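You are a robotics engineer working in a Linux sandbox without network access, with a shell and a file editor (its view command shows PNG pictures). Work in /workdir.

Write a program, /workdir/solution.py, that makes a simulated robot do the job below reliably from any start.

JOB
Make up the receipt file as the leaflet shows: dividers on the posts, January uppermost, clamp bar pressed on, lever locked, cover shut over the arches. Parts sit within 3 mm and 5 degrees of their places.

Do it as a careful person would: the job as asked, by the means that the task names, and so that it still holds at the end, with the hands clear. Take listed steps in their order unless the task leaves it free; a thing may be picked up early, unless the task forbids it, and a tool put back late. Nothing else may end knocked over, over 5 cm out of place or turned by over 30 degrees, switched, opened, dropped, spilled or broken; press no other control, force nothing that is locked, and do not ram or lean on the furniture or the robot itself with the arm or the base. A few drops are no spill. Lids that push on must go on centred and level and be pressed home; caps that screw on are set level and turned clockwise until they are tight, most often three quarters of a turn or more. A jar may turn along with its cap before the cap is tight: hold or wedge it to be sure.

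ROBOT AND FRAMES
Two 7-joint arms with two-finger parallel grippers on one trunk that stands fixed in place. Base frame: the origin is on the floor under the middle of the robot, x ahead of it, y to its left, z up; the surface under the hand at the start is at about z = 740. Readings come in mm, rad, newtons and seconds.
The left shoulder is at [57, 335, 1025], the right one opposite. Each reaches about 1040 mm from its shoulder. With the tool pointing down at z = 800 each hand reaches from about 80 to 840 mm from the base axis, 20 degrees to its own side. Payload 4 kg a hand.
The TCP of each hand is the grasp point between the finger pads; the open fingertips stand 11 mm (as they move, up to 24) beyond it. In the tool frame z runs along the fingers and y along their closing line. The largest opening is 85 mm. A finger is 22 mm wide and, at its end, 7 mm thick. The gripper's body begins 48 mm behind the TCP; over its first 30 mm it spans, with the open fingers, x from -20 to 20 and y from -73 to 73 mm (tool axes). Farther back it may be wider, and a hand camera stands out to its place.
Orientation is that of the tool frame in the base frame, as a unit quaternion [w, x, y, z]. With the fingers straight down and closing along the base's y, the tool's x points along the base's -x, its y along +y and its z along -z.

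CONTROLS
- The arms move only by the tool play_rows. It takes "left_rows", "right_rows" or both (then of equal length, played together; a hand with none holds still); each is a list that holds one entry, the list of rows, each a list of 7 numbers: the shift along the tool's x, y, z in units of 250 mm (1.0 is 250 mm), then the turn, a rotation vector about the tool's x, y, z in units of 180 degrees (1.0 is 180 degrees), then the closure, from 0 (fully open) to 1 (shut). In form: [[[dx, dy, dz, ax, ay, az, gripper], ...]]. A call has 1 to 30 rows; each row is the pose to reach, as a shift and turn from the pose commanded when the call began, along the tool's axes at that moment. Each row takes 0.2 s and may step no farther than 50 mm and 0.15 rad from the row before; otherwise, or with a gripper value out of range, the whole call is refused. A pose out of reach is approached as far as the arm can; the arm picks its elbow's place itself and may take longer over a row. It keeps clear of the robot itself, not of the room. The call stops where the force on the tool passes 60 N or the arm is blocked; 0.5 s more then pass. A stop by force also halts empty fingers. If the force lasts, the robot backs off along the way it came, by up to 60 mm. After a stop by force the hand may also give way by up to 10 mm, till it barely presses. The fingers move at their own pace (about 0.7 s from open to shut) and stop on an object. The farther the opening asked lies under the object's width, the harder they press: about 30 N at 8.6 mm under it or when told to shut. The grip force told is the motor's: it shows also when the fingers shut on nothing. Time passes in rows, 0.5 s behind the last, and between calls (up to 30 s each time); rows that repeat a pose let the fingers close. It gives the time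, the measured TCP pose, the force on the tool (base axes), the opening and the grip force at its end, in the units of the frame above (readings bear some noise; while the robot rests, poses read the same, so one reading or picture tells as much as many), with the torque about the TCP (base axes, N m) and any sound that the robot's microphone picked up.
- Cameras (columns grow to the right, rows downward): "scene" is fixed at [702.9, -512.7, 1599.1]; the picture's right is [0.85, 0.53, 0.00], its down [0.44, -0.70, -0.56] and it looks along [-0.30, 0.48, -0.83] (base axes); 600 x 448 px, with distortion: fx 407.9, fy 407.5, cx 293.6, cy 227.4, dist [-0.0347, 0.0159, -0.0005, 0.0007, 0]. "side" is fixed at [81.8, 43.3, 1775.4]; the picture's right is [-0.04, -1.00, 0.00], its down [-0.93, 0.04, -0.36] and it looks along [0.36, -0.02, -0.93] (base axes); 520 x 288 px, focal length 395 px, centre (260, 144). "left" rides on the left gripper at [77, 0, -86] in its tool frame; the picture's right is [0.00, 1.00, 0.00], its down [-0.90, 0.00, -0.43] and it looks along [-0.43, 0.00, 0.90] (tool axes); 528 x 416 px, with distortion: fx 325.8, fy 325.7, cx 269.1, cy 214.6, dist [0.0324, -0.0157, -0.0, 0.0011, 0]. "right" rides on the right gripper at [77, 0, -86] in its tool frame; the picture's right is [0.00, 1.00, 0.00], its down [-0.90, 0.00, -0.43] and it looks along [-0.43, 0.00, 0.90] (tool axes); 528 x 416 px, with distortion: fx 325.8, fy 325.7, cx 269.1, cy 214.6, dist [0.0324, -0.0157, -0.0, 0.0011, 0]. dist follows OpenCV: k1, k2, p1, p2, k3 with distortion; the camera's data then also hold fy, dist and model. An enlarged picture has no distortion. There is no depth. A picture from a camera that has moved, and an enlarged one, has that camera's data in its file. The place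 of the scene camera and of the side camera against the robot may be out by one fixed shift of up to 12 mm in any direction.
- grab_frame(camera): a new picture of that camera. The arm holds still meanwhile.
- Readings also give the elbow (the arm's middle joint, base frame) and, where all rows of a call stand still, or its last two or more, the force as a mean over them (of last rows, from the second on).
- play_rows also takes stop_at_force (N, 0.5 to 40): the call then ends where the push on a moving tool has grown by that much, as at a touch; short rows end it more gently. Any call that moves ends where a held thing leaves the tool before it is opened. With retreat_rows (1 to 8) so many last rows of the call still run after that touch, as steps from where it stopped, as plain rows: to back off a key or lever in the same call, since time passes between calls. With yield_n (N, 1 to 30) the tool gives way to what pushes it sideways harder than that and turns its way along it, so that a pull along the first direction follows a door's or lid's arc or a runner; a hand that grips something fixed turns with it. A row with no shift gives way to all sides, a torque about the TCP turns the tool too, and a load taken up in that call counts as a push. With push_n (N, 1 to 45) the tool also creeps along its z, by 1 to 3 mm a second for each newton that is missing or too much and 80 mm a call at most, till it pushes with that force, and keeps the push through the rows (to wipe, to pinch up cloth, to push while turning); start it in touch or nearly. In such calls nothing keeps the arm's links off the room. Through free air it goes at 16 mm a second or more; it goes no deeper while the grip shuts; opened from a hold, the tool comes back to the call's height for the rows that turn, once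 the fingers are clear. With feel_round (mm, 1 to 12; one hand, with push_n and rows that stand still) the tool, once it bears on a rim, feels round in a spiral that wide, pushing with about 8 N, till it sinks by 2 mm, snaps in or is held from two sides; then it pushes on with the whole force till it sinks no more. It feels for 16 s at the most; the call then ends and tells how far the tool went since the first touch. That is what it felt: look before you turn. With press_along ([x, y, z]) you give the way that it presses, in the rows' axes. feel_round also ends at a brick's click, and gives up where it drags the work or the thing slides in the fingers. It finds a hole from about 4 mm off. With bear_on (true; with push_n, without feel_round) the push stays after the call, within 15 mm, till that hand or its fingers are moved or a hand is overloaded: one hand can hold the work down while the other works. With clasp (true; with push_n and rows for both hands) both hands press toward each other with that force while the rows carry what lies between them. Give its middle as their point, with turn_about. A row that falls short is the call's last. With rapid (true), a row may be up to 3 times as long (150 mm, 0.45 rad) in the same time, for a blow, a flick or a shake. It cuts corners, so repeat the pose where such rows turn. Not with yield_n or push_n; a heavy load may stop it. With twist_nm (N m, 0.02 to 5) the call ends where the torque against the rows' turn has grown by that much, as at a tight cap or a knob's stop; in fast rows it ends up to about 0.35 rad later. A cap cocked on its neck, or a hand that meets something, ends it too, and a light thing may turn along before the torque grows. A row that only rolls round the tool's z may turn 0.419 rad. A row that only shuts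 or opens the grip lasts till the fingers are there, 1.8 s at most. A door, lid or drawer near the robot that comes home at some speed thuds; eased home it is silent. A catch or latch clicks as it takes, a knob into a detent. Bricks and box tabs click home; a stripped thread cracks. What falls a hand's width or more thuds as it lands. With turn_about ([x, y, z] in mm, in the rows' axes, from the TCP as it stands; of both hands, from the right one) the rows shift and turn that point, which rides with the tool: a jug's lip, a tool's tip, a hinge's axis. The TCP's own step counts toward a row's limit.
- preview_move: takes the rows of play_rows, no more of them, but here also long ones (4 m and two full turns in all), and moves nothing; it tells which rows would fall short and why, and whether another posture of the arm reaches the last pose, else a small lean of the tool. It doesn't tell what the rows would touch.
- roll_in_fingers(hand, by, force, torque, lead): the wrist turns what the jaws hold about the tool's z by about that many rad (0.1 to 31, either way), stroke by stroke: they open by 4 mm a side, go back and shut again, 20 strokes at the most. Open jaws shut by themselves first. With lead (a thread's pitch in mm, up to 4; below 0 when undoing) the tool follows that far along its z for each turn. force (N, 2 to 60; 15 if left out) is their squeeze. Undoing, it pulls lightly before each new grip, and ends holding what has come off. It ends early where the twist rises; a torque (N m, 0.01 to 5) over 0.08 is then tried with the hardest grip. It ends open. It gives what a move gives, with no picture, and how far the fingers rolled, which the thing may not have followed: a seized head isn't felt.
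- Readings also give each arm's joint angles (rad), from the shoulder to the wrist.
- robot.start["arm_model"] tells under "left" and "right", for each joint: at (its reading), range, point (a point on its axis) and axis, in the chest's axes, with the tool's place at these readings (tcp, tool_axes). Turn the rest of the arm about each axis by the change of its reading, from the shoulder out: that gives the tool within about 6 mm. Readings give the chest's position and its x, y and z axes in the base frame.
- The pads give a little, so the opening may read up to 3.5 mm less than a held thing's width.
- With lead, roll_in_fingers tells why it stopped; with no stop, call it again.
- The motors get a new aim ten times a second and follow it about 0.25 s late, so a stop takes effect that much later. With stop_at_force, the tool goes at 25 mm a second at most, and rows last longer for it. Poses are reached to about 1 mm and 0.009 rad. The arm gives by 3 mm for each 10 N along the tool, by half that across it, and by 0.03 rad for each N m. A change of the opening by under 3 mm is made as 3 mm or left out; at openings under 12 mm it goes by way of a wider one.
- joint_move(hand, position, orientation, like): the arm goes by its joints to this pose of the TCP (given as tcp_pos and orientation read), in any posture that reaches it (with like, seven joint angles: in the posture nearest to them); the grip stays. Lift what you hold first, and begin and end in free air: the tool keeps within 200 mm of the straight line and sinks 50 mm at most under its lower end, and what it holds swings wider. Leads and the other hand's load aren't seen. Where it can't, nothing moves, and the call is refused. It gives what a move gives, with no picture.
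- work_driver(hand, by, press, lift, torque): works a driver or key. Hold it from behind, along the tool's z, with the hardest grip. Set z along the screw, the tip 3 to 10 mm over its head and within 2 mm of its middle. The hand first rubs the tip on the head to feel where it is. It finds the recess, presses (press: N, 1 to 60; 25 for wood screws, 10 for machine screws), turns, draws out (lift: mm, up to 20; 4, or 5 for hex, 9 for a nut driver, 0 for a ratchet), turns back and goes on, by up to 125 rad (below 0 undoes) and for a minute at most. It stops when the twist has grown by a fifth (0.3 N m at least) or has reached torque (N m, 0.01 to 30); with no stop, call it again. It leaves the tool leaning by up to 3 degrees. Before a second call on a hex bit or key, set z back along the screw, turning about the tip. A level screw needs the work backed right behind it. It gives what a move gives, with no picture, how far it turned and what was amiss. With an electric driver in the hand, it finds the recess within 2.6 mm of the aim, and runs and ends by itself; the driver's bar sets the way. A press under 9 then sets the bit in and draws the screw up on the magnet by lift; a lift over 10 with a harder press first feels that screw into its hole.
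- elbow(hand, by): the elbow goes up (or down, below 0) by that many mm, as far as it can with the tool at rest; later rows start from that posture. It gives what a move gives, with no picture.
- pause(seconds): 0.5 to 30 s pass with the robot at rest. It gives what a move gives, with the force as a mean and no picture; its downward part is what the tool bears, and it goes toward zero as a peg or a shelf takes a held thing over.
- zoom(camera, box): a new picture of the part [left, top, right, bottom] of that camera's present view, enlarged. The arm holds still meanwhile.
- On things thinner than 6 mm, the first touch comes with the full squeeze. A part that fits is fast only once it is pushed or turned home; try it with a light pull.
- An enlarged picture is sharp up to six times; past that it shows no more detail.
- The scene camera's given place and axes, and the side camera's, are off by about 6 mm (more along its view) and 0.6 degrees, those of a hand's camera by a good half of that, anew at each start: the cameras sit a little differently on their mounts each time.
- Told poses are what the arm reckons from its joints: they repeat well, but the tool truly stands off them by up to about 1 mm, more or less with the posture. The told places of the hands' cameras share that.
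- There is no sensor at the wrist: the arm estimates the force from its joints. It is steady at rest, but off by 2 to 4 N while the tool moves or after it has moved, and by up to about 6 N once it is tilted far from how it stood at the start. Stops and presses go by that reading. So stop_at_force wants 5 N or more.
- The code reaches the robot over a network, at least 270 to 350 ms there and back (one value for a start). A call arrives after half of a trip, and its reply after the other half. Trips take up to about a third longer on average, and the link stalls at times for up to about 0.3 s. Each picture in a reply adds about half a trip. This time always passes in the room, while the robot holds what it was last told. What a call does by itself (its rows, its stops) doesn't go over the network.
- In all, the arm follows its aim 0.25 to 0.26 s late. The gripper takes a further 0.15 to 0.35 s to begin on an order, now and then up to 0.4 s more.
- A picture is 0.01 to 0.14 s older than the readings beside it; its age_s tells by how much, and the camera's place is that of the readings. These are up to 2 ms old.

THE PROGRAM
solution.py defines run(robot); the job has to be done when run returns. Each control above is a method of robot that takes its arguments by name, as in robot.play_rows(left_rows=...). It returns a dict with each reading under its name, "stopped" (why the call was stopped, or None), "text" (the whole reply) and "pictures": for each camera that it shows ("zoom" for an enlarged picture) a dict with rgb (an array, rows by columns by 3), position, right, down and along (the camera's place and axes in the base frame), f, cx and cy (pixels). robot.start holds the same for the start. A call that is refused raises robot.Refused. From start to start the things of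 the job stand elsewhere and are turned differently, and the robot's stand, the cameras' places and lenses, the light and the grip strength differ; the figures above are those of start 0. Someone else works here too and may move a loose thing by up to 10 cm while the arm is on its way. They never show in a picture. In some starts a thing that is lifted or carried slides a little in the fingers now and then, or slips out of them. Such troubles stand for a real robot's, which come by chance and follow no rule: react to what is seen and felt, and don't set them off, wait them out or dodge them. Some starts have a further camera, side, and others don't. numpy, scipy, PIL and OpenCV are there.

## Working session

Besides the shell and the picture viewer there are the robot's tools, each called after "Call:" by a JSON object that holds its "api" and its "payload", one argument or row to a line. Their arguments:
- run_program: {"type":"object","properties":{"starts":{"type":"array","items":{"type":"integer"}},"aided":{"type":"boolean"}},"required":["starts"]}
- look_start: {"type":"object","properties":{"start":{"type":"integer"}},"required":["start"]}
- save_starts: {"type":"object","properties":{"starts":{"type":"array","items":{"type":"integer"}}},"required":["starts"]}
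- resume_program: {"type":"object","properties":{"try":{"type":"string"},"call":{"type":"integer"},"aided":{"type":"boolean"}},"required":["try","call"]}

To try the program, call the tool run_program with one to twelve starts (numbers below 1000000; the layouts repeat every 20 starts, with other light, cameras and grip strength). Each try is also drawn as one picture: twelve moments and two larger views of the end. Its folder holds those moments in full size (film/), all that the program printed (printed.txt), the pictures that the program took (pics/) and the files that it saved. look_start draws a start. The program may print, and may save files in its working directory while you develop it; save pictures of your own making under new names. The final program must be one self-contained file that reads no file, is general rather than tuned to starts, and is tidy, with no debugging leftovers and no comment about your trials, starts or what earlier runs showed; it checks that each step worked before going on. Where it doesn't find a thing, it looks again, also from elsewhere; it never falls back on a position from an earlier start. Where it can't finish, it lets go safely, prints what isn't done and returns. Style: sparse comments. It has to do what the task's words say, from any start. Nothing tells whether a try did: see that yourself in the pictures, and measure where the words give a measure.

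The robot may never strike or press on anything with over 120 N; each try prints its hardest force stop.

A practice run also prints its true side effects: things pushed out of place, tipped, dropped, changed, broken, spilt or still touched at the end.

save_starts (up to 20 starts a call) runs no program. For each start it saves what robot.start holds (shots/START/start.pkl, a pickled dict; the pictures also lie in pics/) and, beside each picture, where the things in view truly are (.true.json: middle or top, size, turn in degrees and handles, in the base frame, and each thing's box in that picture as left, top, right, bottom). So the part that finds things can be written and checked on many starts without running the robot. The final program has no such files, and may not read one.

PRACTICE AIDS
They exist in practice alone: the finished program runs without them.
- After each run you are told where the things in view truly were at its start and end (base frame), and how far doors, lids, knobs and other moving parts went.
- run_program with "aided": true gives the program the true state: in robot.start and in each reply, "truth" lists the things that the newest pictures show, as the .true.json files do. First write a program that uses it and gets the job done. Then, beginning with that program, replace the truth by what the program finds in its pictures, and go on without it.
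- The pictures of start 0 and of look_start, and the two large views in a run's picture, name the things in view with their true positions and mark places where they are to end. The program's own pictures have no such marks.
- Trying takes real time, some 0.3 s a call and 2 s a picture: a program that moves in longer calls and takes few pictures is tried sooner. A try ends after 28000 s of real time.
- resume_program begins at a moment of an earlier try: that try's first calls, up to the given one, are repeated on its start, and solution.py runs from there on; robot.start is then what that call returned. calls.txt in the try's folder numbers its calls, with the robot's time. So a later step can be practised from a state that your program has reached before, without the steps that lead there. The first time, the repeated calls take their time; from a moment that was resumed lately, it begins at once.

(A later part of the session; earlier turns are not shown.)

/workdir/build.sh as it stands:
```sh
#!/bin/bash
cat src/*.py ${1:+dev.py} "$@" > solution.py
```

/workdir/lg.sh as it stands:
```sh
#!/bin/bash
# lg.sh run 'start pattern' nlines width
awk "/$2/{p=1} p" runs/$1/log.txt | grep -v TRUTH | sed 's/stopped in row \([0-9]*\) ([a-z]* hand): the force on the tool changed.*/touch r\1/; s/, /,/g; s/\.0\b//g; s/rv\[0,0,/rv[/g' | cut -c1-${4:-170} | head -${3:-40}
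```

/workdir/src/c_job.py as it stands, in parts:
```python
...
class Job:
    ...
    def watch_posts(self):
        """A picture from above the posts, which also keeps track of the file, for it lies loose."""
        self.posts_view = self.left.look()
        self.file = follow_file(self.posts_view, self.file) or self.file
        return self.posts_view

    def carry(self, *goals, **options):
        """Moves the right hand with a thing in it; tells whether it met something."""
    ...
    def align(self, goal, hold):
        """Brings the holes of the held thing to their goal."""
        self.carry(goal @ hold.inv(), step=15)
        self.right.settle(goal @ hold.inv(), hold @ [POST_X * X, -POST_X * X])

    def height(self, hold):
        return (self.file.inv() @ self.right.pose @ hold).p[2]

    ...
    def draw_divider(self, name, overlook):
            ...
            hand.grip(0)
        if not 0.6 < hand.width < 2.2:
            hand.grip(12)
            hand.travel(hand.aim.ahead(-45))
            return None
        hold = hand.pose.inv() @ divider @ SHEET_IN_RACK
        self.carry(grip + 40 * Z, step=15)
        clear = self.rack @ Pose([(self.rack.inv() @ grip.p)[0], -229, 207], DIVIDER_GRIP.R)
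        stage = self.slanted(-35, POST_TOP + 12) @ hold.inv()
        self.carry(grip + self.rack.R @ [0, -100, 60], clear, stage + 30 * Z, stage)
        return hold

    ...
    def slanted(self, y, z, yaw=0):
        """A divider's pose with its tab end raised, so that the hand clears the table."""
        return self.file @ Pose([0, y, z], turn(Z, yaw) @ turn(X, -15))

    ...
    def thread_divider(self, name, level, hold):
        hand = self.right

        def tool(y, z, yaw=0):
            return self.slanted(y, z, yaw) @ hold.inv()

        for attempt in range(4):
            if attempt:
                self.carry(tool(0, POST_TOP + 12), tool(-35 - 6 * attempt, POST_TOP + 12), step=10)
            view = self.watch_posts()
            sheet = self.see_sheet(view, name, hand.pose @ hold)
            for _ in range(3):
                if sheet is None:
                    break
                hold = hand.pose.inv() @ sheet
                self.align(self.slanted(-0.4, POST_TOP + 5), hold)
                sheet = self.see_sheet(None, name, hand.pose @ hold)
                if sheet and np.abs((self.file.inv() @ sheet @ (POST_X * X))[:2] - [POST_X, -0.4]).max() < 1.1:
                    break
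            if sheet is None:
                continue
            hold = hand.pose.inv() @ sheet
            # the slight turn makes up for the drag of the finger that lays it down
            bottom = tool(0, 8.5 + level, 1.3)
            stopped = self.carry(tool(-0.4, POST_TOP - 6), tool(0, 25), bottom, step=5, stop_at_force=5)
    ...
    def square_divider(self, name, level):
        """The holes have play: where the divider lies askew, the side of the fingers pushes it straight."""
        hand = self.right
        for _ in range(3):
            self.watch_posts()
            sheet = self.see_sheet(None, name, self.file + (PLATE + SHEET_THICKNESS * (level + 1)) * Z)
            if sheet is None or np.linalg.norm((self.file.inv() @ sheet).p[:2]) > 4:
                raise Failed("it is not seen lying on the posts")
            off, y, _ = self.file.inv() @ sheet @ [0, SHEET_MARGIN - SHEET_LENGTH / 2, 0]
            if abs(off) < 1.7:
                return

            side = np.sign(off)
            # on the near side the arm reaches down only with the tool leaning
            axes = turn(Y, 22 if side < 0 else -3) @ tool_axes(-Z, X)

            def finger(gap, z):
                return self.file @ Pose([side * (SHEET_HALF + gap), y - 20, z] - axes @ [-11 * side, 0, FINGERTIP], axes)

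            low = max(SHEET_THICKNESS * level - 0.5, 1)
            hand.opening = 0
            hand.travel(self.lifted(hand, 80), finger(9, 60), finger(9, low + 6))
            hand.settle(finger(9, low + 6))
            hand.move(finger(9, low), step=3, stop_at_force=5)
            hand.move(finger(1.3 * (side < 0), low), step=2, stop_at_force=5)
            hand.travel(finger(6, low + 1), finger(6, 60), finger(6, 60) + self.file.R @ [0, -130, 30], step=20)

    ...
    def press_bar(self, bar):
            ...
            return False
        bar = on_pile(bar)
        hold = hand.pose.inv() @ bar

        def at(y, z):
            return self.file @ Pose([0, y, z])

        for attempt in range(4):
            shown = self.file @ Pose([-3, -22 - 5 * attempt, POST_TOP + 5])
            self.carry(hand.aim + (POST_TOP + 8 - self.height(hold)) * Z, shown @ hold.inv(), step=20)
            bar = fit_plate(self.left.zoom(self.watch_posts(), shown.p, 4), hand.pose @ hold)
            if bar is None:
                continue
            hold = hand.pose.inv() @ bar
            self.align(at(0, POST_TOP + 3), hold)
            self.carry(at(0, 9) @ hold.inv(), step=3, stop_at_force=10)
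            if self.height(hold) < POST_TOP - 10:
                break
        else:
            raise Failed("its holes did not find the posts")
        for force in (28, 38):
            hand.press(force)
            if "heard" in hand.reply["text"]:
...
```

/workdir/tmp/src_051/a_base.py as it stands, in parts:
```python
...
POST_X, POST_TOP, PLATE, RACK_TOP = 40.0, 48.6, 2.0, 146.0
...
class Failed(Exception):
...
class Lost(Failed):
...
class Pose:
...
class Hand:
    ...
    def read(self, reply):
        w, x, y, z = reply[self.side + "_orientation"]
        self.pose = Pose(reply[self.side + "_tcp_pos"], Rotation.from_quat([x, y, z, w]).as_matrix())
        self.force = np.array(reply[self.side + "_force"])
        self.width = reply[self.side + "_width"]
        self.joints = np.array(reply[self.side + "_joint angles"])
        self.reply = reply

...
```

View /workdir/tmp/m.png

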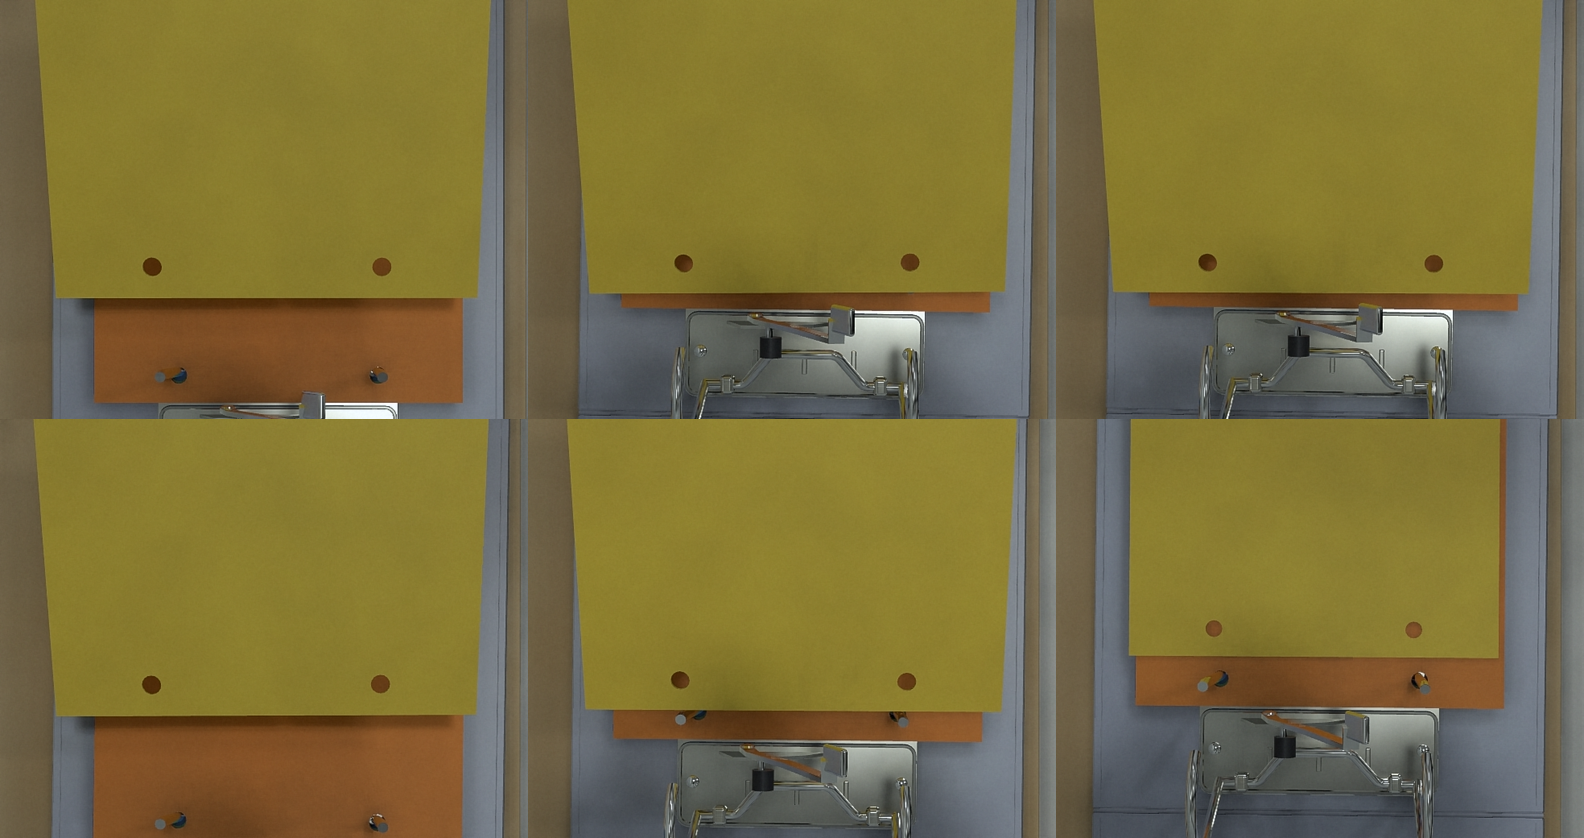

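```bash
cd /workdir && python - <<'E'
def edit(p, pairs):
    s=open(p).read()
    for a,b in pairs:
        assert s.count(a)>=1,(s.count(a),a)
        s=s.replace(a,b)
    open(p,'w').write(s)
edit('src/c_job.py', [
("self.slanted(-35, POST_TOP + 12)","self.slanted(-35, POST_TOP + 15)"),
("self.carry(tool(0, POST_TOP + 12), tool(-35 - 6 * attempt, POST_TOP + 12), step=10)","self.carry(tool(0, POST_TOP + 15), tool(-35 - 6 * attempt, POST_TOP + 15), step=10)"),
("""                self.align(self.slanted(-0.4, POST_TOP + 5), hold)
""","""                self.align(self.slanted(-0.4, POST_TOP + 11), hold)
                self.watch_posts()
"""),
("""                raise Failed("it is not seen lying on the posts")
            off, y, _""","""                raise Lost("it is not seen lying on the posts")
            off, y, _"""),
("shown = self.file @ Pose([-3, -22 - 5 * attempt, POST_TOP + 5])","shown = self.file @ Pose([-3, -22 - 5 * attempt, POST_TOP + 8])"),
("(POST_TOP + 8 - self.height(hold)) * Z","(POST_TOP + 9 - self.height(hold)) * Z"),
("self.align(at(0, POST_TOP + 3), hold)","self.align(at(0, POST_TOP + 6), hold)"),
])
E
./lg.sh 053_start80 'DONE lock_lever' 30 150; grep -h "raise_front_board.*STOP" runs/05[13]*/log.txt | sed 's/stopped.*//' | awk '{print $4,$5,$6,$8,$9,$10}' | paste - - | head -18
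```

```text
DONE lock_lever
   follow_file v [60] -> [0.2,0.6,-0] rv[0.1]  
362.6 l raise_front_board:1217 [0,371.6,18.9] d [-0.6,-0.4,-0.3] F [-1,-0.9,0.7] w 85.3   
364.3 l raise_front_board:1218 [0,371.6,6.9] d [-1.3,-0.5,6.2] F [0.6,0.4,0.7] w 85.3 STOP touch r4
366.5 l raise_front_board:1220 [-0,357.6,13.3] d [0.6,7.7,0.8] F [-0.2,-1,-0.3] w 85.3 STOP touch r7
367.8 l raise_front_board:1222 [0,360.3,13.3] d [0.5,4.6,0.9] F [0.4,5.2,7.2] w 85.3   
377.7 l raise_front_board:1223 [0,44,289.1] d [-2,3,2.9] F [-0.7,0.3,2.2] w 85.3   
380.9 l raise_front_board:1225 [0,330,340] d [-1.2,4,0.3] F [0.2,-0.8,0.9] w 85.3   
382.5 r fold_cover:1235 [-0.1,-109.1,73.7] d [-0.3,0.3,-7.8] F [-1.2,0.8,0.4] w 0   
387.5 r fold_cover:1237 [0,77,314.8] d [0.8,1.2,-1] F [-0.4,0.6,-0.7] w 43.5   
389.7 r fold_cover:1238 [-0,81.7,285.1] d [0.7,0.4,-1.2] F [-1,0.5,-0.8] w 43.5   
392.1 r fold_cover:1239 [-0,81.7,285.1] d [0.7,0.5,-0.9] F [-0.9,0.6,-1] w 0   
394.1 r fold_cover:1241 [-0,81.7,285.1] d [0.7,0.5,-0.9] F [-0.8,0.5,-1] w 44.4   
396.3 r fold_cover:1242 [-0,-100,330] d [0.5,1.1,-0.6] F [-0.1,0.8,-1.1] w 44.4   
400.1 l shut_cover:1195 [-20,22.5,289.2] d [-1.1,2.6,3] F [0.8,0.9,2.6] w 85.3   
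   follow_file v [61] -> [0.5,-0.4,-0] rv[0.1]  
405.9 r hold_file_down:1162 [-0,-108,39.1] d [-0.4,0.5,-0.5] F [-1.1,0.3,-1.8] w 0   
407.6 r hold_file_down:1163 [-0,-108,24.1] d [0.1,0.5,9.6] F [-1.6,0.4,-0.9] w 0 STOP touch r5
409.1 r hold_file_down:1164 [0.1,-107.5,33.7] d [-0.1,0,-0.7] F [-5.2,-1.2,20.4] w 0   
413.7 l raise_front_board:1217 [0,371.6,18.9] d [-1.3,-0.1,-0.4] F [-1,-0.5,2.5] w 85.3   
415.7 l raise_front_board:1218 [0,371.6,6.9] d [-0.9,0.6,5.4] F [1.6,-0.6,2.5] w 85.3 STOP touch r6
417.8 l raise_front_board:1220 [0,357.6,12.1] d [-0.5,10,0.2] F [0.7,1.1,2.7] w 85.3 STOP touch r6
419.1 l raise_front_board:1222 [0,362.5,12.1] d [-0.6,4.7,-0.3] F [-1.4,8.2,2.2] w 85.5   
429.1 l raise_front_board:1223 [0,43.7,290.1] d [-1.2,0.7,0.7] F [-1.3,0.2,2.8] w 85.3   
432.2 l raise_front_board:1225 [-0,330,340] d [-0.1,0.7,-0.2] F [-0.7,-0.7,2.8] w 85.3   
433.9 r fold_cover:1235 [0.1,-107.5,73.7] d [-0.3,0.3,-9.6] F [-1.2,1.5,-0.8] w 0   
439 r fold_cover:1237 [-0,77,314.8] d [0.3,-0.8,0.2] F [-0.6,0.5,-0.2] w 44.1   
441.2 r fold_cover:1238 [-0,81.7,285.1] d [1,-0.8,0.6] F [-0.9,1.1,-0.1] w 44.1   
443.3 r fold_cover:1239 [-0,81.7,285.1] d [0.9,-0.9,0.6] F [-0.8,1,0] w 2.9   
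450 r fold_cover:1244 [0,-223.8,145] d [0.7,-0.4,-0.1] F [0.1,-0.4,-1] w 2.9   
[0.0, 371.6, 6.9] [0.5, -0.2, 5.2]	[0.0, 357.6, 12.3] [0.8, 9.5, -0.1]
[0.0, 371.6, 6.9] [1.1, 0.2, 5.4]	[0.0, 357.6, 12.4] [0.7, 8.7, -0.5]
[-0.0, 371.6, 6.9] [-1.4, -0.3, 4.7]	[-0.0, 357.6, 11.7] [-0.8, 8.8, 0.2]
[0.0, 371.6, 6.9] [-0.0, 0.7, 5.4]	[0.0, 357.6, 12.3] [-0.3, 9.2, -0.2]
[0.0, 371.6, 6.9] [-0.4, 0.5, 5.3]	[0.0, 357.6, 12.1] [0.3, 8.4, 0.1]
[0.0, 371.6, 6.9] [-0.8, 0.1, 4.7]	[-0.0, 357.6, 12.0] [-0.7, 8.9, -0.2]
[0.0, 371.6, 6.9] [-0.1, 0.0, 5.0]	[0.0, 357.6, 11.9] [0.6, 9.8, -0.3]
[0.0, 371.6, 6.9] [-1.3, 0.1, 5.4]	[0.0, 357.6, 12.2] [-0.9, 8.8, -0.1]
[0.0, 371.6, 6.9] [-0.8, 0.1, 4.7]	[0.0, 357.6, 11.6] [-0.5, 8.8, -0.1]
[-0.0, 371.6, 6.9] [0.7, -0.1, 5.3]	[0.0, 357.6, 12.1] [-0.4, 9.2, -0.1]
[0.0, 371.6, 6.9] [-1.2, 0.8, 5.1]	[-0.0, 357.6, 12.1] [-0.9, 9.3, -0.1]
[0.0, 371.6, 6.9] [0.5, 0.6, 5.1]	[0.0, 357.6, 12.2] [0.8, 9.2, -0.1]
[0.0, 371.6, 6.9] [-1.3, -0.5, 6.2]	[-0.0, 357.6, 13.3] [0.6, 7.7, 0.8]
[0.0, 371.6, 6.9] [-0.9, 0.6, 5.4]	[0.0, 357.6, 12.1] [-0.5, 10.0, 0.2]
[0.0, 371.6, 6.9] [-0.4, 0.7, 4.7]	[0.0, 357.6, 11.8] [-0.7, 9.3, -0.1]
[-0.0, 371.6, 6.9] [1.5, -0.1, 5.1]	[0.0, 357.6, 12.0] [0.8, 9.7, 0.4]
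```

```bash
cd /workdir && ./build.sh dv.py && python -c "import solution" && rm -f log.txt; cp -r src tmp/src_054
```

```text
(no output)
```

Call:
{"api": "run_program", "payload": {
  "starts": [86,88,91,92,93,94,95,96,104,102]
}}

```text
start 86: the program ran to its end; ended at 416 s after 211 calls; force stops 0; side effects: none; picture: runs/054_start86/film.png
truly, at the start (base frame, mm): purple divider middle [535.0, 30.0, 822.0], turned -90.0 degrees; blue divider middle [601.0, -60.0, 822.0], turned -90.0 degrees; green divider middle [557.0, 0.0, 822.0], turned -90.0 degrees; pink divider middle [623.0, -90.0, 822.0], turned -90.0 degrees; orange divider middle [513.0, 60.0, 822.0], turned -90.0 degrees; yellow divider middle [579.0, -30.0, 822.0], turned -90.0 degrees; clamp bar middle [527.0, -323.0, 756.0], turned -179.0 degrees; receipt file lever middle [383.0, -206.0, 812.0], turned to 68.0 degrees (shut 0.0, open 68.0); receipt file arches middle [382.0, -177.0, 787.0], turned to 24.0 degrees (shut 0.0, open 25.0); receipt file middle [382.0, -307.0, 774.0], turned -90.0 degrees; receipt file front board middle [382.0, 48.0, 749.0], turned to -0.0 degrees (shut 101.0, open 0.0); filing board middle [465.0, -130.0, 758.0], turned -90.0 degrees; receipt file spine middle [386.0, -130.0, 749.0], turned to 0.0 degrees (shut 90.0, open 0.0); receipt file upper eyelet spring middle [384.0, -55.0, 750.0], slid to 0.0 (shut 0.0, open 2.0); receipt file lower eyelet spring middle [380.0, -55.0, 750.0], slid to -0.0 (shut 0.0, open 2.0); receipt file leaflet middle [776.0, -407.0, 873.0], turned -93.0 degrees
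truly, at the end (base frame, mm): purple divider middle [384.0, -323.0, 752.0], turned -90.0 degrees; blue divider middle [383.0, -321.0, 753.0], turned -90.0 degrees; green divider middle [383.0, -321.0, 754.0], turned -90.0 degrees; pink divider middle [383.0, -321.0, 755.0], turned -90.0 degrees; orange divider middle [383.0, -321.0, 756.0], turned -90.0 degrees; yellow divider middle [383.0, -321.0, 757.0], turned -90.0 degrees; clamp bar middle [383.0, -222.0, 768.0], turned 90.0 degrees; receipt file arches middle [383.0, -191.0, 785.0], turned to 0.0 degrees (shut 0.0, open 25.0); receipt file spine middle [387.0, -168.0, 784.0], turned to 93.3 degrees (shut 90.0, open 0.0); receipt file lever middle [352.0, -207.0, 766.0], turned to -0.0 degrees (shut 0.0, open 68.0); receipt file front board middle [384.0, -309.0, 787.0], turned to 99.8 degrees (shut 101.0, open 0.0); receipt file middle [384.0, -308.0, 774.0], turned -90.0 degrees; filing board middle [465.0, -130.0, 758.0], turned -90.0 degrees
truly, parts that move: receipt file lever turns from 0 (shut) to 68 (open) degrees: 68 at the start, -0 to 68 on the way, -0 at the end; receipt file arches turns from 0 (shut) to 25 (open) degrees: 24 at the start, -0 to 24 on the way, 0 at the end; receipt file front board turns from 101 (shut) to 0 (open) degrees: -0 at the start, -0 to 99.8 on the way, 99.8 at the end; receipt file spine turns from 90 (shut) to 0 (open) degrees: 0 at the start, 0 to 93.3 on the way, 93.3 at the end; receipt file upper eyelet spring slides from 0 (shut) to 2 (open) mm: 0 at the start, 0 to 0 on the way, 0 at the end; receipt file lower eyelet spring slides from 0 (shut) to 2 (open) mm: -0 at the start, -0 to -0 on the way, -0 at the end
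The file is made up and shut.

start 88: the program ran to its end; ended at 447 s after 221 calls; force stops 0; side effects: none; picture: runs/054_start88/film.png
truly, at the start (base frame, mm): purple divider middle [485.0, 130.0, 822.0], turned -90.0 degrees; blue divider middle [551.0, 40.0, 822.0], turned -90.0 degrees; green divider middle [507.0, 100.0, 822.0], turned -90.0 degrees; pink divider middle [573.0, 10.0, 822.0], turned -90.0 degrees; orange divider middle [463.0, 160.0, 822.0], turned -90.0 degrees; yellow divider middle [529.0, 70.0, 822.0], turned -90.0 degrees; clamp bar middle [545.0, -175.0, 764.0], turned 163.0 degrees; receipt file lever middle [333.0, -106.0, 812.0], turned to 68.0 degrees (shut 0.0, open 68.0); receipt file front board middle [332.0, 148.0, 749.0], turned to -0.0 degrees (shut 101.0, open 0.0); receipt file arches middle [332.0, -77.0, 787.0], turned to 24.0 degrees (shut 0.0, open 25.0); receipt file middle [332.0, -207.0, 774.0], turned -90.0 degrees; receipt file upper eyelet spring middle [334.0, 45.0, 750.0], slid to 0.0 (shut 0.0, open 2.0); receipt file lower eyelet spring middle [330.0, 45.0, 750.0], slid to -0.0 (shut 0.0, open 2.0); filing board middle [415.0, -30.0, 758.0], turned -90.0 degrees; receipt file spine middle [336.0, -30.0, 749.0], turned to 0.0 degrees (shut 90.0, open 0.0); receipt file leaflet middle [730.0, -281.0, 873.0], turned -88.0 degrees
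truly, at the end (base frame, mm): purple divider middle [331.0, -222.0, 752.0], turned -90.0 degrees; blue divider middle [331.0, -221.0, 753.0], turned -90.0 degrees; green divider middle [332.0, -221.0, 754.0], turned -90.0 degrees; pink divider middle [332.0, -221.0, 755.0], turned -90.0 degrees; orange divider middle [333.0, -223.0, 756.0], turned -90.0 degrees; yellow divider middle [332.0, -221.0, 757.0], turned -90.0 degrees; clamp bar middle [332.0, -123.0, 768.0], turned -90.0 degrees; receipt file arches middle [332.0, -91.0, 785.0], turned to -0.0 degrees (shut 0.0, open 25.0); receipt file spine middle [335.0, -68.0, 784.0], turned to 92.9 degrees (shut 90.0, open 0.0); receipt file lever middle [301.0, -107.0, 766.0], turned to -0.0 degrees (shut 0.0, open 68.0); receipt file front board middle [333.0, -209.0, 787.0], turned to 100.3 degrees (shut 101.0, open 0.0); receipt file middle [333.0, -208.0, 774.0], turned -90.0 degrees; filing board middle [415.0, -30.0, 758.0], turned -90.0 degrees
truly, parts that move: receipt file lever turns from 0 (shut) to 68 (open) degrees: 68 at the start, -0 to 68 on the way, -0 at the end; receipt file front board turns from 101 (shut) to 0 (open) degrees: -0 at the start, -0 to 100.3 on the way, 100.3 at the end; receipt file arches turns from 0 (shut) to 25 (open) degrees: 24 at the start, -0 to 24 on the way, -0 at the end; receipt file upper eyelet spring slides from 0 (shut) to 2 (open) mm: 0 at the start, 0 to 0 on the way, 0 at the end; receipt file lower eyelet spring slides from 0 (shut) to 2 (open) mm: -0 at the start, -0 to -0 on the way, -0 at the end; receipt file spine turns from 90 (shut) to 0 (open) degrees: 0 at the start, 0 to 92.9 on the way, 92.9 at the end
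The file is made up and shut.

start 91: the program ran to its end; ended at 451 s after 226 calls; force stops 0; side effects: none; picture: runs/054_start91/film.png
truly, at the start (base frame, mm): purple divider middle [535.0, 180.0, 822.0], turned -90.0 degrees; blue divider middle [601.0, 90.0, 822.0], turned -90.0 degrees; green divider middle [557.0, 150.0, 822.0], turned -90.0 degrees; pink divider middle [623.0, 60.0, 822.0], turned -90.0 degrees; orange divider middle [513.0, 210.0, 822.0], turned -90.0 degrees; yellow divider middle [579.0, 120.0, 822.0], turned -90.0 degrees; clamp bar middle [551.0, -198.0, 765.0], turned 168.0 degrees; receipt file lever middle [383.0, -56.0, 812.0], turned to 68.0 degrees (shut 0.0, open 68.0); receipt file front board middle [382.0, 198.0, 749.0], turned to -0.0 degrees (shut 101.0, open 0.0); receipt file arches middle [382.0, -27.0, 787.0], turned to 24.0 degrees (shut 0.0, open 25.0); receipt file upper eyelet spring middle [384.0, 95.0, 750.0], slid to 0.0 (shut 0.0, open 2.0); receipt file middle [382.0, -157.0, 774.0], turned -90.0 degrees; filing board middle [465.0, 20.0, 758.0], turned -90.0 degrees; receipt file spine middle [386.0, 20.0, 749.0], turned to 0.0 degrees (shut 90.0, open 0.0); receipt file leaflet middle [778.0, -242.0, 873.0], turned -90.0 degrees
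truly, at the end (base frame, mm): purple divider middle [383.0, -172.0, 752.0], turned -90.0 degrees; blue divider middle [384.0, -172.0, 753.0], turned -90.0 degrees; green divider middle [384.0, -172.0, 754.0], turned -90.0 degrees; pink divider middle [383.0, -171.0, 755.0], turned -90.0 degrees; orange divider middle [383.0, -171.0, 756.0], turned -90.0 degrees; yellow divider middle [381.0, -170.0, 757.0], turned -90.0 degrees; clamp bar middle [383.0, -71.0, 768.0], turned 90.0 degrees; receipt file front board middle [383.0, -158.0, 787.0], turned to 99.9 degrees (shut 101.0, open 0.0); receipt file middle [383.0, -157.0, 774.0], turned -90.0 degrees; receipt file lever middle [352.0, -56.0, 766.0], turned to -0.0 degrees (shut 0.0, open 68.0); receipt file arches middle [383.0, -40.0, 785.0], turned to 0.0 degrees (shut 0.0, open 25.0); filing board middle [465.0, 20.0, 758.0], turned -90.0 degrees; receipt file spine middle [386.0, -17.0, 784.0], turned to 93.3 degrees (shut 90.0, open 0.0)
truly, parts that move: receipt file lever turns from 0 (shut) to 68 (open) degrees: 68 at the start, -0 to 68 on the way, -0 at the end; receipt file front board turns from 101 (shut) to 0 (open) degrees: -0 at the start, -0 to 99.9 on the way, 99.9 at the end; receipt file arches turns from 0 (shut) to 25 (open) degrees: 24 at the start, -0 to 24 on the way, 0 at the end; receipt file upper eyelet spring slides from 0 (shut) to 2 (open) mm: 0 at the start, 0 to 0 on the way, 0 at the end; receipt file spine turns from 90 (shut) to 0 (open) degrees: 0 at the start, 0 to 93.3 on the way, 93.3 at the end; receipt file lower eyelet spring slides from 0 (shut) to 2 (open) mm: -0 at the start, -0 to -0 on the way, -0 at the end
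Could not shut the cover: it did not catch on the arches. Not done: shut the cover

start 92: the program ran to its end; ended at 426 s after 212 calls; force stops 0; side effects: none; picture: runs/054_start92/film.png
truly, at the start (base frame, mm): purple divider middle [535.0, 130.0, 822.0], turned -90.0 degrees; blue divider middle [601.0, 40.0, 822.0], turned -90.0 degrees; green divider middle [557.0, 100.0, 822.0], turned -90.0 degrees; pink divider middle [623.0, 10.0, 822.0], turned -90.0 degrees; orange divider middle [513.0, 160.0, 822.0], turned -90.0 degrees; yellow divider middle [579.0, 70.0, 822.0], turned -90.0 degrees; clamp bar middle [575.0, -243.0, 766.0], turned 128.0 degrees; receipt file lever middle [383.0, -106.0, 812.0], turned to 68.0 degrees (shut 0.0, open 68.0); receipt file arches middle [382.0, -77.0, 787.0], turned to 24.0 degrees (shut 0.0, open 25.0); receipt file front board middle [382.0, 148.0, 749.0], turned to -0.0 degrees (shut 101.0, open 0.0); receipt file upper eyelet spring middle [384.0, 45.0, 750.0], slid to 0.0 (shut 0.0, open 2.0); receipt file middle [382.0, -207.0, 774.0], turned -90.0 degrees; filing board middle [465.0, -30.0, 758.0], turned -90.0 degrees; receipt file spine middle [386.0, -30.0, 749.0], turned to 0.0 degrees (shut 90.0, open 0.0)
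truly, at the end (base frame, mm): purple divider middle [383.0, -223.0, 752.0], turned -90.0 degrees; blue divider middle [383.0, -223.0, 753.0], turned -90.0 degrees; green divider middle [383.0, -222.0, 754.0], turned -90.0 degrees; pink divider middle [383.0, -221.0, 755.0], turned -90.0 degrees; orange divider middle [383.0, -221.0, 756.0], turned -90.0 degrees; yellow divider middle [383.0, -221.0, 757.0], turned -90.0 degrees; clamp bar middle [382.0, -122.0, 768.0], turned 90.0 degrees; receipt file arches middle [382.0, -91.0, 785.0], turned to -0.0 degrees (shut 0.0, open 25.0); receipt file spine middle [386.0, -68.0, 784.0], turned to 93.2 degrees (shut 90.0, open 0.0); receipt file lever middle [352.0, -106.0, 766.0], turned to -0.0 degrees (shut 0.0, open 68.0); receipt file front board middle [383.0, -209.0, 787.0], turned to 99.9 degrees (shut 101.0, open 0.0); receipt file middle [383.0, -207.0, 774.0], turned -90.0 degrees; filing board middle [465.0, -30.0, 758.0], turned -90.0 degrees
truly, parts that move: receipt file lever turns from 0 (shut) to 68 (open) degrees: 68 at the start, -0 to 68 on the way, -0 at the end; receipt file arches turns from 0 (shut) to 25 (open) degrees: 24 at the start, -0 to 24 on the way, -0 at the end; receipt file front board turns from 101 (shut) to 0 (open) degrees: -0 at the start, -0 to 99.9 on the way, 99.9 at the end; receipt file upper eyelet spring slides from 0 (shut) to 2 (open) mm: 0 at the start, 0 to 0 on the way, 0 at the end; receipt file spine turns from 90 (shut) to 0 (open) degrees: 0 at the start, 0 to 93.2 on the way, 93.2 at the end; receipt file lower eyelet spring slides from 0 (shut) to 2 (open) mm: -0 at the start, -0 to -0 on the way, -0 at the end
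The file is made up and shut.

start 93: the program ran to its end; ended at 448 s after 220 calls; force stops 0; side effects: none; picture: runs/054_start93/film.png
truly, at the start (base frame, mm): purple divider middle [485.0, 230.0, 822.0], turned -90.0 degrees; blue divider middle [551.0, 140.0, 822.0], turned -90.0 degrees; green divider middle [507.0, 200.0, 822.0], turned -90.0 degrees; pink divider middle [573.0, 110.0, 822.0], turned -90.0 degrees; orange divider middle [463.0, 260.0, 822.0], turned -90.0 degrees; yellow divider middle [529.0, 170.0, 822.0], turned -90.0 degrees; clamp bar middle [545.0, -49.0, 756.0], turned 70.0 degrees; receipt file lever middle [333.0, -6.0, 812.0], turned to 68.0 degrees (shut 0.0, open 68.0); receipt file arches middle [332.0, 23.0, 787.0], turned to 24.0 degrees (shut 0.0, open 25.0); receipt file middle [332.0, -107.0, 774.0], turned -90.0 degrees; receipt file spine middle [336.0, 70.0, 749.0], turned to 0.0 degrees (shut 90.0, open 0.0); filing board middle [415.0, 70.0, 758.0], turned -90.0 degrees; receipt file upper eyelet spring middle [334.0, 144.0, 750.0], slid to 0.0 (shut 0.0, open 2.0); receipt file lower eyelet spring middle [330.0, 144.0, 750.0], slid to -0.0 (shut 0.0, open 2.0); receipt file front board middle [332.0, 248.0, 749.0], turned to -0.0 degrees (shut 101.0, open 0.0); receipt file leaflet middle [720.0, -158.0, 873.0], turned -90.0 degrees
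truly, at the end (base frame, mm): purple divider middle [332.0, -121.0, 752.0], turned -90.0 degrees; blue divider middle [332.0, -121.0, 753.0], turned -90.0 degrees; green divider middle [333.0, -121.0, 754.0], turned -89.0 degrees; pink divider middle [332.0, -121.0, 755.0], turned -90.0 degrees; orange divider middle [334.0, -120.0, 756.0], turned -90.0 degrees; yellow divider middle [332.0, -120.0, 757.0], turned -90.0 degrees; clamp bar middle [332.0, -21.0, 768.0], turned -90.0 degrees; receipt file arches middle [332.0, 10.0, 785.0], turned to -0.0 degrees (shut 0.0, open 25.0); receipt file spine middle [336.0, 33.0, 784.0], turned to 93.2 degrees (shut 90.0, open 0.0); receipt file lever middle [302.0, -6.0, 766.0], turned to -0.0 degrees (shut 0.0, open 68.0); receipt file front board middle [333.0, -109.0, 787.0], turned to 100.0 degrees (shut 101.0, open 0.0); receipt file middle [333.0, -107.0, 774.0], turned -90.0 degrees; filing board middle [415.0, 70.0, 758.0], turned -90.0 degrees
truly, parts that move: receipt file lever turns from 0 (shut) to 68 (open) degrees: 68 at the start, -0 to 68 on the way, -0 at the end; receipt file arches turns from 0 (shut) to 25 (open) degrees: 24 at the start, -0 to 24 on the way, -0 at the end; receipt file spine turns from 90 (shut) to 0 (open) degrees: 0 at the start, 0 to 93.2 on the way, 93.2 at the end; receipt file upper eyelet spring slides from 0 (shut) to 2 (open) mm: 0 at the start, 0 to 0 on the way, 0 at the end; receipt file lower eyelet spring slides from 0 (shut) to 2 (open) mm: -0 at the start, -0 to -0 on the way, -0 at the end; receipt file front board turns from 101 (shut) to 0 (open) degrees: -0 at the start, -0 to 100 on the way, 100 at the end
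The file is made up and shut.

start 94: the program ran to its end; ended at 427 s after 218 calls; force stops 0; side effects: none; picture: runs/054_start94/film.png
truly, at the start (base frame, mm): purple divider middle [485.0, 80.0, 822.0], turned -90.0 degrees; blue divider middle [551.0, -10.0, 822.0], turned -90.0 degrees; green divider middle [507.0, 50.0, 822.0], turned -90.0 degrees; pink divider middle [573.0, -40.0, 822.0], turned -90.0 degrees; orange divider middle [463.0, 110.0, 822.0], turned -90.0 degrees; yellow divider middle [529.0, 20.0, 822.0], turned -90.0 degrees; clamp bar middle [493.0, -239.0, 763.0], turned 148.0 degrees; receipt file leaflet middle [719.0, -323.0, 873.0], turned -90.0 degrees; receipt file lever middle [333.0, -156.0, 812.0], turned to 68.0 degrees (shut 0.0, open 68.0); receipt file middle [332.0, -257.0, 774.0], turned -90.0 degrees; receipt file front board middle [332.0, 98.0, 749.0], turned to -0.0 degrees (shut 101.0, open 0.0); receipt file arches middle [332.0, -127.0, 787.0], turned to 24.0 degrees (shut 0.0, open 25.0); filing board middle [415.0, -80.0, 758.0], turned -90.0 degrees; receipt file spine middle [336.0, -80.0, 749.0], turned to 0.0 degrees (shut 90.0, open 0.0)
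truly, at the end (base frame, mm): purple divider middle [330.0, -270.0, 752.0], turned -90.0 degrees; blue divider middle [331.0, -270.0, 753.0], turned -90.0 degrees; green divider middle [331.0, -270.0, 754.0], turned -90.0 degrees; pink divider middle [331.0, -270.0, 755.0], turned -90.0 degrees; orange divider middle [331.0, -270.0, 756.0], turned -90.0 degrees; yellow divider middle [331.0, -270.0, 757.0], turned -90.0 degrees; clamp bar middle [332.0, -172.0, 768.0], turned 90.0 degrees; receipt file arches middle [332.0, -140.0, 785.0], turned to -0.0 degrees (shut 0.0, open 25.0); receipt file spine middle [335.0, -116.0, 785.0], turned to 91.0 degrees (shut 90.0, open 0.0); receipt file lever middle [301.0, -156.0, 766.0], turned to -0.0 degrees (shut 0.0, open 68.0); receipt file front board middle [332.0, -256.0, 788.0], turned to 102.0 degrees (shut 101.0, open 0.0); receipt file middle [332.0, -257.0, 774.0], turned -90.0 degrees; filing board middle [415.0, -80.0, 758.0], turned -90.0 degrees
truly, parts that move: receipt file lever turns from 0 (shut) to 68 (open) degrees: 68 at the start, -0 to 68 on the way, -0 at the end; receipt file front board turns from 101 (shut) to 0 (open) degrees: -0 at the start, -0 to 102 on the way, 102 at the end; receipt file arches turns from 0 (shut) to 25 (open) degrees: 24 at the start, -0 to 24 on the way, -0 at the end; receipt file spine turns from 90 (shut) to 0 (open) degrees: 0 at the start, 0 to 91 on the way, 91 at the end; receipt file lower eyelet spring slides from 0 (shut) to 2 (open) mm: -0 at the start, -0 to -0 on the way, -0 at the end
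The file is made up and shut.

start 95: the program ran to its end; ended at 449 s after 219 calls; force stops 0; side effects: none; picture: runs/054_start95/film.png
truly, at the start (base frame, mm): purple divider middle [535.0, 130.0, 822.0], turned -90.0 degrees; blue divider middle [601.0, 40.0, 822.0], turned -90.0 degrees; green divider middle [557.0, 100.0, 822.0], turned -90.0 degrees; pink divider middle [623.0, 10.0, 822.0], turned -90.0 degrees; orange divider middle [513.0, 160.0, 822.0], turned -90.0 degrees; yellow divider middle [579.0, 70.0, 822.0], turned -90.0 degrees; clamp bar middle [474.0, 58.0, 759.0], turned -14.0 degrees; receipt file lever middle [383.0, -106.0, 812.0], turned to 68.0 degrees (shut 0.0, open 68.0); receipt file arches middle [382.0, -77.0, 787.0], turned to 24.0 degrees (shut 0.0, open 25.0); receipt file middle [382.0, -207.0, 774.0], turned -90.0 degrees; receipt file front board middle [382.0, 148.0, 749.0], turned to -0.0 degrees (shut 101.0, open 0.0); filing board middle [465.0, -30.0, 758.0], turned -90.0 degrees; receipt file leaflet middle [774.0, -280.0, 873.0], turned -91.0 degrees; receipt file spine middle [386.0, -30.0, 749.0], turned to 0.0 degrees (shut 90.0, open 0.0)
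truly, at the end (base frame, mm): purple divider middle [384.0, -223.0, 752.0], turned -90.0 degrees; blue divider middle [383.0, -220.0, 753.0], turned -90.0 degrees; green divider middle [383.0, -220.0, 754.0], turned -90.0 degrees; pink divider middle [383.0, -220.0, 755.0], turned -90.0 degrees; orange divider middle [383.0, -220.0, 756.0], turned -90.0 degrees; yellow divider middle [383.0, -220.0, 757.0], turned -90.0 degrees; clamp bar middle [383.0, -121.0, 768.0], turned -90.0 degrees; receipt file arches middle [383.0, -90.0, 785.0], turned to -0.0 degrees (shut 0.0, open 25.0); receipt file spine middle [386.0, -66.0, 785.0], turned to 92.1 degrees (shut 90.0, open 0.0); receipt file lever middle [352.0, -106.0, 766.0], turned to -0.0 degrees (shut 0.0, open 68.0); receipt file front board middle [383.0, -207.0, 787.0], turned to 101.0 degrees (shut 101.0, open 0.0); receipt file middle [383.0, -207.0, 774.0], turned -90.0 degrees; filing board middle [465.0, -30.0, 758.0], turned -90.0 degrees
truly, parts that move: receipt file lever turns from 0 (shut) to 68 (open) degrees: 68 at the start, -0 to 68 on the way, -0 at the end; receipt file arches turns from 0 (shut) to 25 (open) degrees: 24 at the start, -0 to 24 on the way, -0 at the end; receipt file front board turns from 101 (shut) to 0 (open) degrees: -0 at the start, -0 to 101 on the way, 101 at the end; receipt file spine turns from 90 (shut) to 0 (open) degrees: 0 at the start, 0 to 92.1 on the way, 92.1 at the end; receipt file lower eyelet spring slides from 0 (shut) to 2 (open) mm: -0 at the start, -0 to 0.1 on the way, 0 at the end; receipt file upper eyelet spring slides from 0 (shut) to 2 (open) mm: 0 at the start, 0 to 0.1 on the way, -0 at the end
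The file is made up and shut.

start 96: the program ran to its end; ended at 429 s after 217 calls; force stops 0; side effects: none; picture: runs/054_start96/film.png
truly, at the start (base frame, mm): purple divider middle [585.0, 180.0, 822.0], turned -90.0 degrees; blue divider middle [651.0, 90.0, 822.0], turned -90.0 degrees; green divider middle [607.0, 150.0, 822.0], turned -90.0 degrees; pink divider middle [673.0, 60.0, 822.0], turned -90.0 degrees; orange divider middle [563.0, 210.0, 822.0], turned -90.0 degrees; yellow divider middle [629.0, 120.0, 822.0], turned -90.0 degrees; clamp bar middle [626.0, -81.0, 763.0], turned 4.0 degrees; receipt file lever middle [433.0, -56.0, 812.0], turned to 68.0 degrees (shut 0.0, open 68.0); receipt file arches middle [432.0, -27.0, 787.0], turned to 24.0 degrees (shut 0.0, open 25.0); receipt file middle [432.0, -157.0, 774.0], turned -90.0 degrees; receipt file front board middle [432.0, 198.0, 749.0], turned to -0.0 degrees (shut 101.0, open 0.0); receipt file spine middle [436.0, 20.0, 749.0], turned to 0.0 degrees (shut 90.0, open 0.0); filing board middle [515.0, 20.0, 758.0], turned -90.0 degrees
truly, at the end (base frame, mm): purple divider middle [431.0, -173.0, 752.0], turned -90.0 degrees; blue divider middle [430.0, -171.0, 753.0], turned -90.0 degrees; green divider middle [430.0, -171.0, 754.0], turned -90.0 degrees; pink divider middle [430.0, -171.0, 755.0], turned -90.0 degrees; orange divider middle [431.0, -171.0, 756.0], turned -90.0 degrees; yellow divider middle [431.0, -171.0, 757.0], turned -90.0 degrees; clamp bar middle [432.0, -72.0, 768.0], turned -90.0 degrees; receipt file arches middle [432.0, -41.0, 785.0], turned to -0.0 degrees (shut 0.0, open 25.0); receipt file spine middle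 [436.0, -18.0, 784.0], turned to 93.0 degrees (shut 90.0, open 0.0); receipt file lever middle [402.0, -56.0, 766.0], turned to -0.0 degrees (shut 0.0, open 68.0); receipt file front board middle [432.0, -159.0, 787.0], turned to 100.1 degrees (shut 101.0, open 0.0); receipt file middle [432.0, -157.0, 774.0], turned -90.0 degrees; filing board middle [515.0, 20.0, 758.0], turned -90.0 degrees
truly, parts that move: receipt file lever turns from 0 (shut) to 68 (open) degrees: 68 at the start, -0 to 68 on the way, -0 at the end; receipt file arches turns from 0 (shut) to 25 (open) degrees: 24 at the start, -0 to 24 on the way, -0 at the end; receipt file front board turns from 101 (shut) to 0 (open) degrees: -0 at the start, -0 to 100.1 on the way, 100.1 at the end; receipt file spine turns from 90 (shut) to 0 (open) degrees: 0 at the start, 0 to 93 on the way, 93 at the end; receipt file lower eyelet spring slides from 0 (shut) to 2 (open) mm: -0 at the start, -0 to 0.1 on the way, 0 at the end; receipt file upper eyelet spring slides from 0 (shut) to 2 (open) mm: 0 at the start, 0 to 0.1 on the way, -0 at the end
The file is made up and shut.

start 104: the program ran to its end; ended at 456 s after 222 calls; force stops 0; side effects: none; picture: runs/054_start104/film.png
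truly, at the start (base frame, mm): purple divider middle [585.0, 180.0, 822.0], turned -90.0 degrees; blue divider middle [651.0, 90.0, 822.0], turned -90.0 degrees; green divider middle [607.0, 150.0, 822.0], turned -90.0 degrees; pink divider middle [673.0, 60.0, 822.0], turned -90.0 degrees; orange divider middle [563.0, 210.0, 822.0], turned -90.0 degrees; yellow divider middle [629.0, 120.0, 822.0], turned -90.0 degrees; clamp bar middle [600.0, -224.0, 755.0], turned 110.0 degrees; receipt file lever middle [433.0, -56.0, 812.0], turned to 68.0 degrees (shut 0.0, open 68.0); receipt file front board middle [432.0, 198.0, 749.0], turned to -0.0 degrees (shut 101.0, open 0.0); receipt file arches middle [432.0, -27.0, 787.0], turned to 24.0 degrees (shut 0.0, open 25.0); receipt file lower eyelet spring middle [430.0, 95.0, 750.0], slid to -0.0 (shut 0.0, open 2.0); receipt file middle [432.0, -157.0, 774.0], turned -90.0 degrees; receipt file spine middle [436.0, 20.0, 749.0], turned to 0.0 degrees (shut 90.0, open 0.0); filing board middle [515.0, 20.0, 758.0], turned -90.0 degrees
truly, at the end (base frame, mm): purple divider middle [434.0, -173.0, 752.0], turned -90.0 degrees; blue divider middle [435.0, -173.0, 753.0], turned -90.0 degrees; green divider middle [434.0, -173.0, 754.0], turned -90.0 degrees; pink divider middle [433.0, -170.0, 755.0], turned -90.0 degrees; orange divider middle [434.0, -172.0, 756.0], turned -89.0 degrees; yellow divider middle [434.0, -172.0, 757.0], turned -89.0 degrees; clamp bar middle [433.0, -72.0, 768.0], turned 90.0 degrees; receipt file arches middle [433.0, -41.0, 785.0], turned to -0.0 degrees (shut 0.0, open 25.0); receipt file spine middle [436.0, -17.0, 785.0], turned to 92.3 degrees (shut 90.0, open 0.0); receipt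 file lever middle [402.0, -56.0, 766.0], turned to -0.0 degrees (shut 0.0, open 68.0); receipt file front board middle [434.0, -158.0, 787.0], turned to 100.8 degrees (shut 101.0, open 0.0); receipt file middle [434.0, -157.0, 774.0], turned -90.0 degrees; filing board middle [515.0, 20.0, 758.0], turned -90.0 degrees
truly, parts that move: receipt file lever turns from 0 (shut) to 68 (open) degrees: 68 at the start, -0 to 68 on the way, -0 at the end; receipt file front board turns from 101 (shut) to 0 (open) degrees: -0 at the start, -0 to 100.8 on the way, 100.8 at the end; receipt file arches turns from 0 (shut) to 25 (open) degrees: 24 at the start, -0 to 24 on the way, -0 at the end; receipt file lower eyelet spring slides from 0 (shut) to 2 (open) mm: -0 at the start, -0 to -0 on the way, -0 at the end; receipt file spine turns from 90 (shut) to 0 (open) degrees: 0 at the start, 0 to 92.3 on the way, 92.3 at the end
The file is made up and shut.

start 102: the program ran to its end; ended at 503 s after 263 calls; force stops 0; side effects: none; picture: runs/054_start102/film.png
truly, at the start (base frame, mm): purple divider middle [485.0, 130.0, 822.0], turned -90.0 degrees; blue divider middle [551.0, 40.0, 822.0], turned -90.0 degrees; green divider middle [507.0, 100.0, 822.0], turned -90.0 degrees; pink divider middle [573.0, 10.0, 822.0], turned -90.0 degrees; orange divider middle [463.0, 160.0, 822.0], turned -90.0 degrees; yellow divider middle [529.0, 70.0, 822.0], turned -90.0 degrees; clamp bar middle [544.0, -187.0, 756.0], turned -62.0 degrees; receipt file lever middle [333.0, -106.0, 812.0], turned to 68.0 degrees (shut 0.0, open 68.0); receipt file leaflet middle [736.0, -285.0, 873.0], turned -90.0 degrees; receipt file middle [332.0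, -207.0, 774.0], turned -90.0 degrees; receipt file arches middle [332.0, -77.0, 787.0], turned to 24.0 degrees (shut 0.0, open 25.0); receipt file front board middle [332.0, 148.0, 749.0], turned to -0.0 degrees (shut 101.0, open 0.0); filing board middle [415.0, -30.0, 758.0], turned -90.0 degrees; receipt file spine middle [336.0, -30.0, 749.0], turned to 0.0 degrees (shut 90.0, open 0.0)
truly, at the end (base frame, mm): purple divider middle [333.0, -222.0, 752.0], turned -90.0 degrees; blue divider middle [333.0, -221.0, 753.0], turned -89.0 degrees; green divider middle [333.0, -221.0, 754.0], turned -89.0 degrees; pink divider middle [334.0, -223.0, 755.0], turned -89.0 degrees; orange divider middle [334.0, -221.0, 756.0], turned -89.0 degrees; yellow divider middle [333.0, -222.0, 757.0], turned -89.0 degrees; clamp bar middle [333.0, -122.0, 768.0], turned -90.0 degrees; receipt file arches middle [332.0, -91.0, 785.0], turned to -0.0 degrees (shut 0.0, open 25.0); receipt file spine middle [336.0, -68.0, 784.0], turned to 92.8 degrees (shut 90.0, open 0.0); receipt file lever middle [302.0, -107.0, 766.0], turned to -0.0 degrees (shut 0.0, open 68.0); receipt file front board middle [333.0, -209.0, 787.0], turned to 100.3 degrees (shut 101.0, open 0.0); receipt file middle [333.0, -208.0, 774.0], turned -90.0 degrees; filing board middle [415.0, -30.0, 758.0], turned -90.0 degrees
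truly, parts that move: receipt file lever turns from 0 (shut) to 68 (open) degrees: 68 at the start, -0 to 68 on the way, -0 at the end; receipt file arches turns from 0 (shut) to 25 (open) degrees: 24 at the start, -0 to 24 on the way, -0 at the end; receipt file front board turns from 101 (shut) to 0 (open) degrees: -0 at the start, -0 to 100.3 on the way, 100.3 at the end; receipt file spine turns from 90 (shut) to 0 (open) degrees: 0 at the start, 0 to 92.8 on the way, 92.8 at the end; receipt file lower eyelet spring slides from 0 (shut) to 2 (open) mm: -0 at the start, -0 to -0 on the way, -0 at the end; receipt file upper eyelet spring slides from 0 (shut) to 2 (open) mm: 0 at the start, 0 to 0 on the way, 0 at the end
The file is made up and shut.
```

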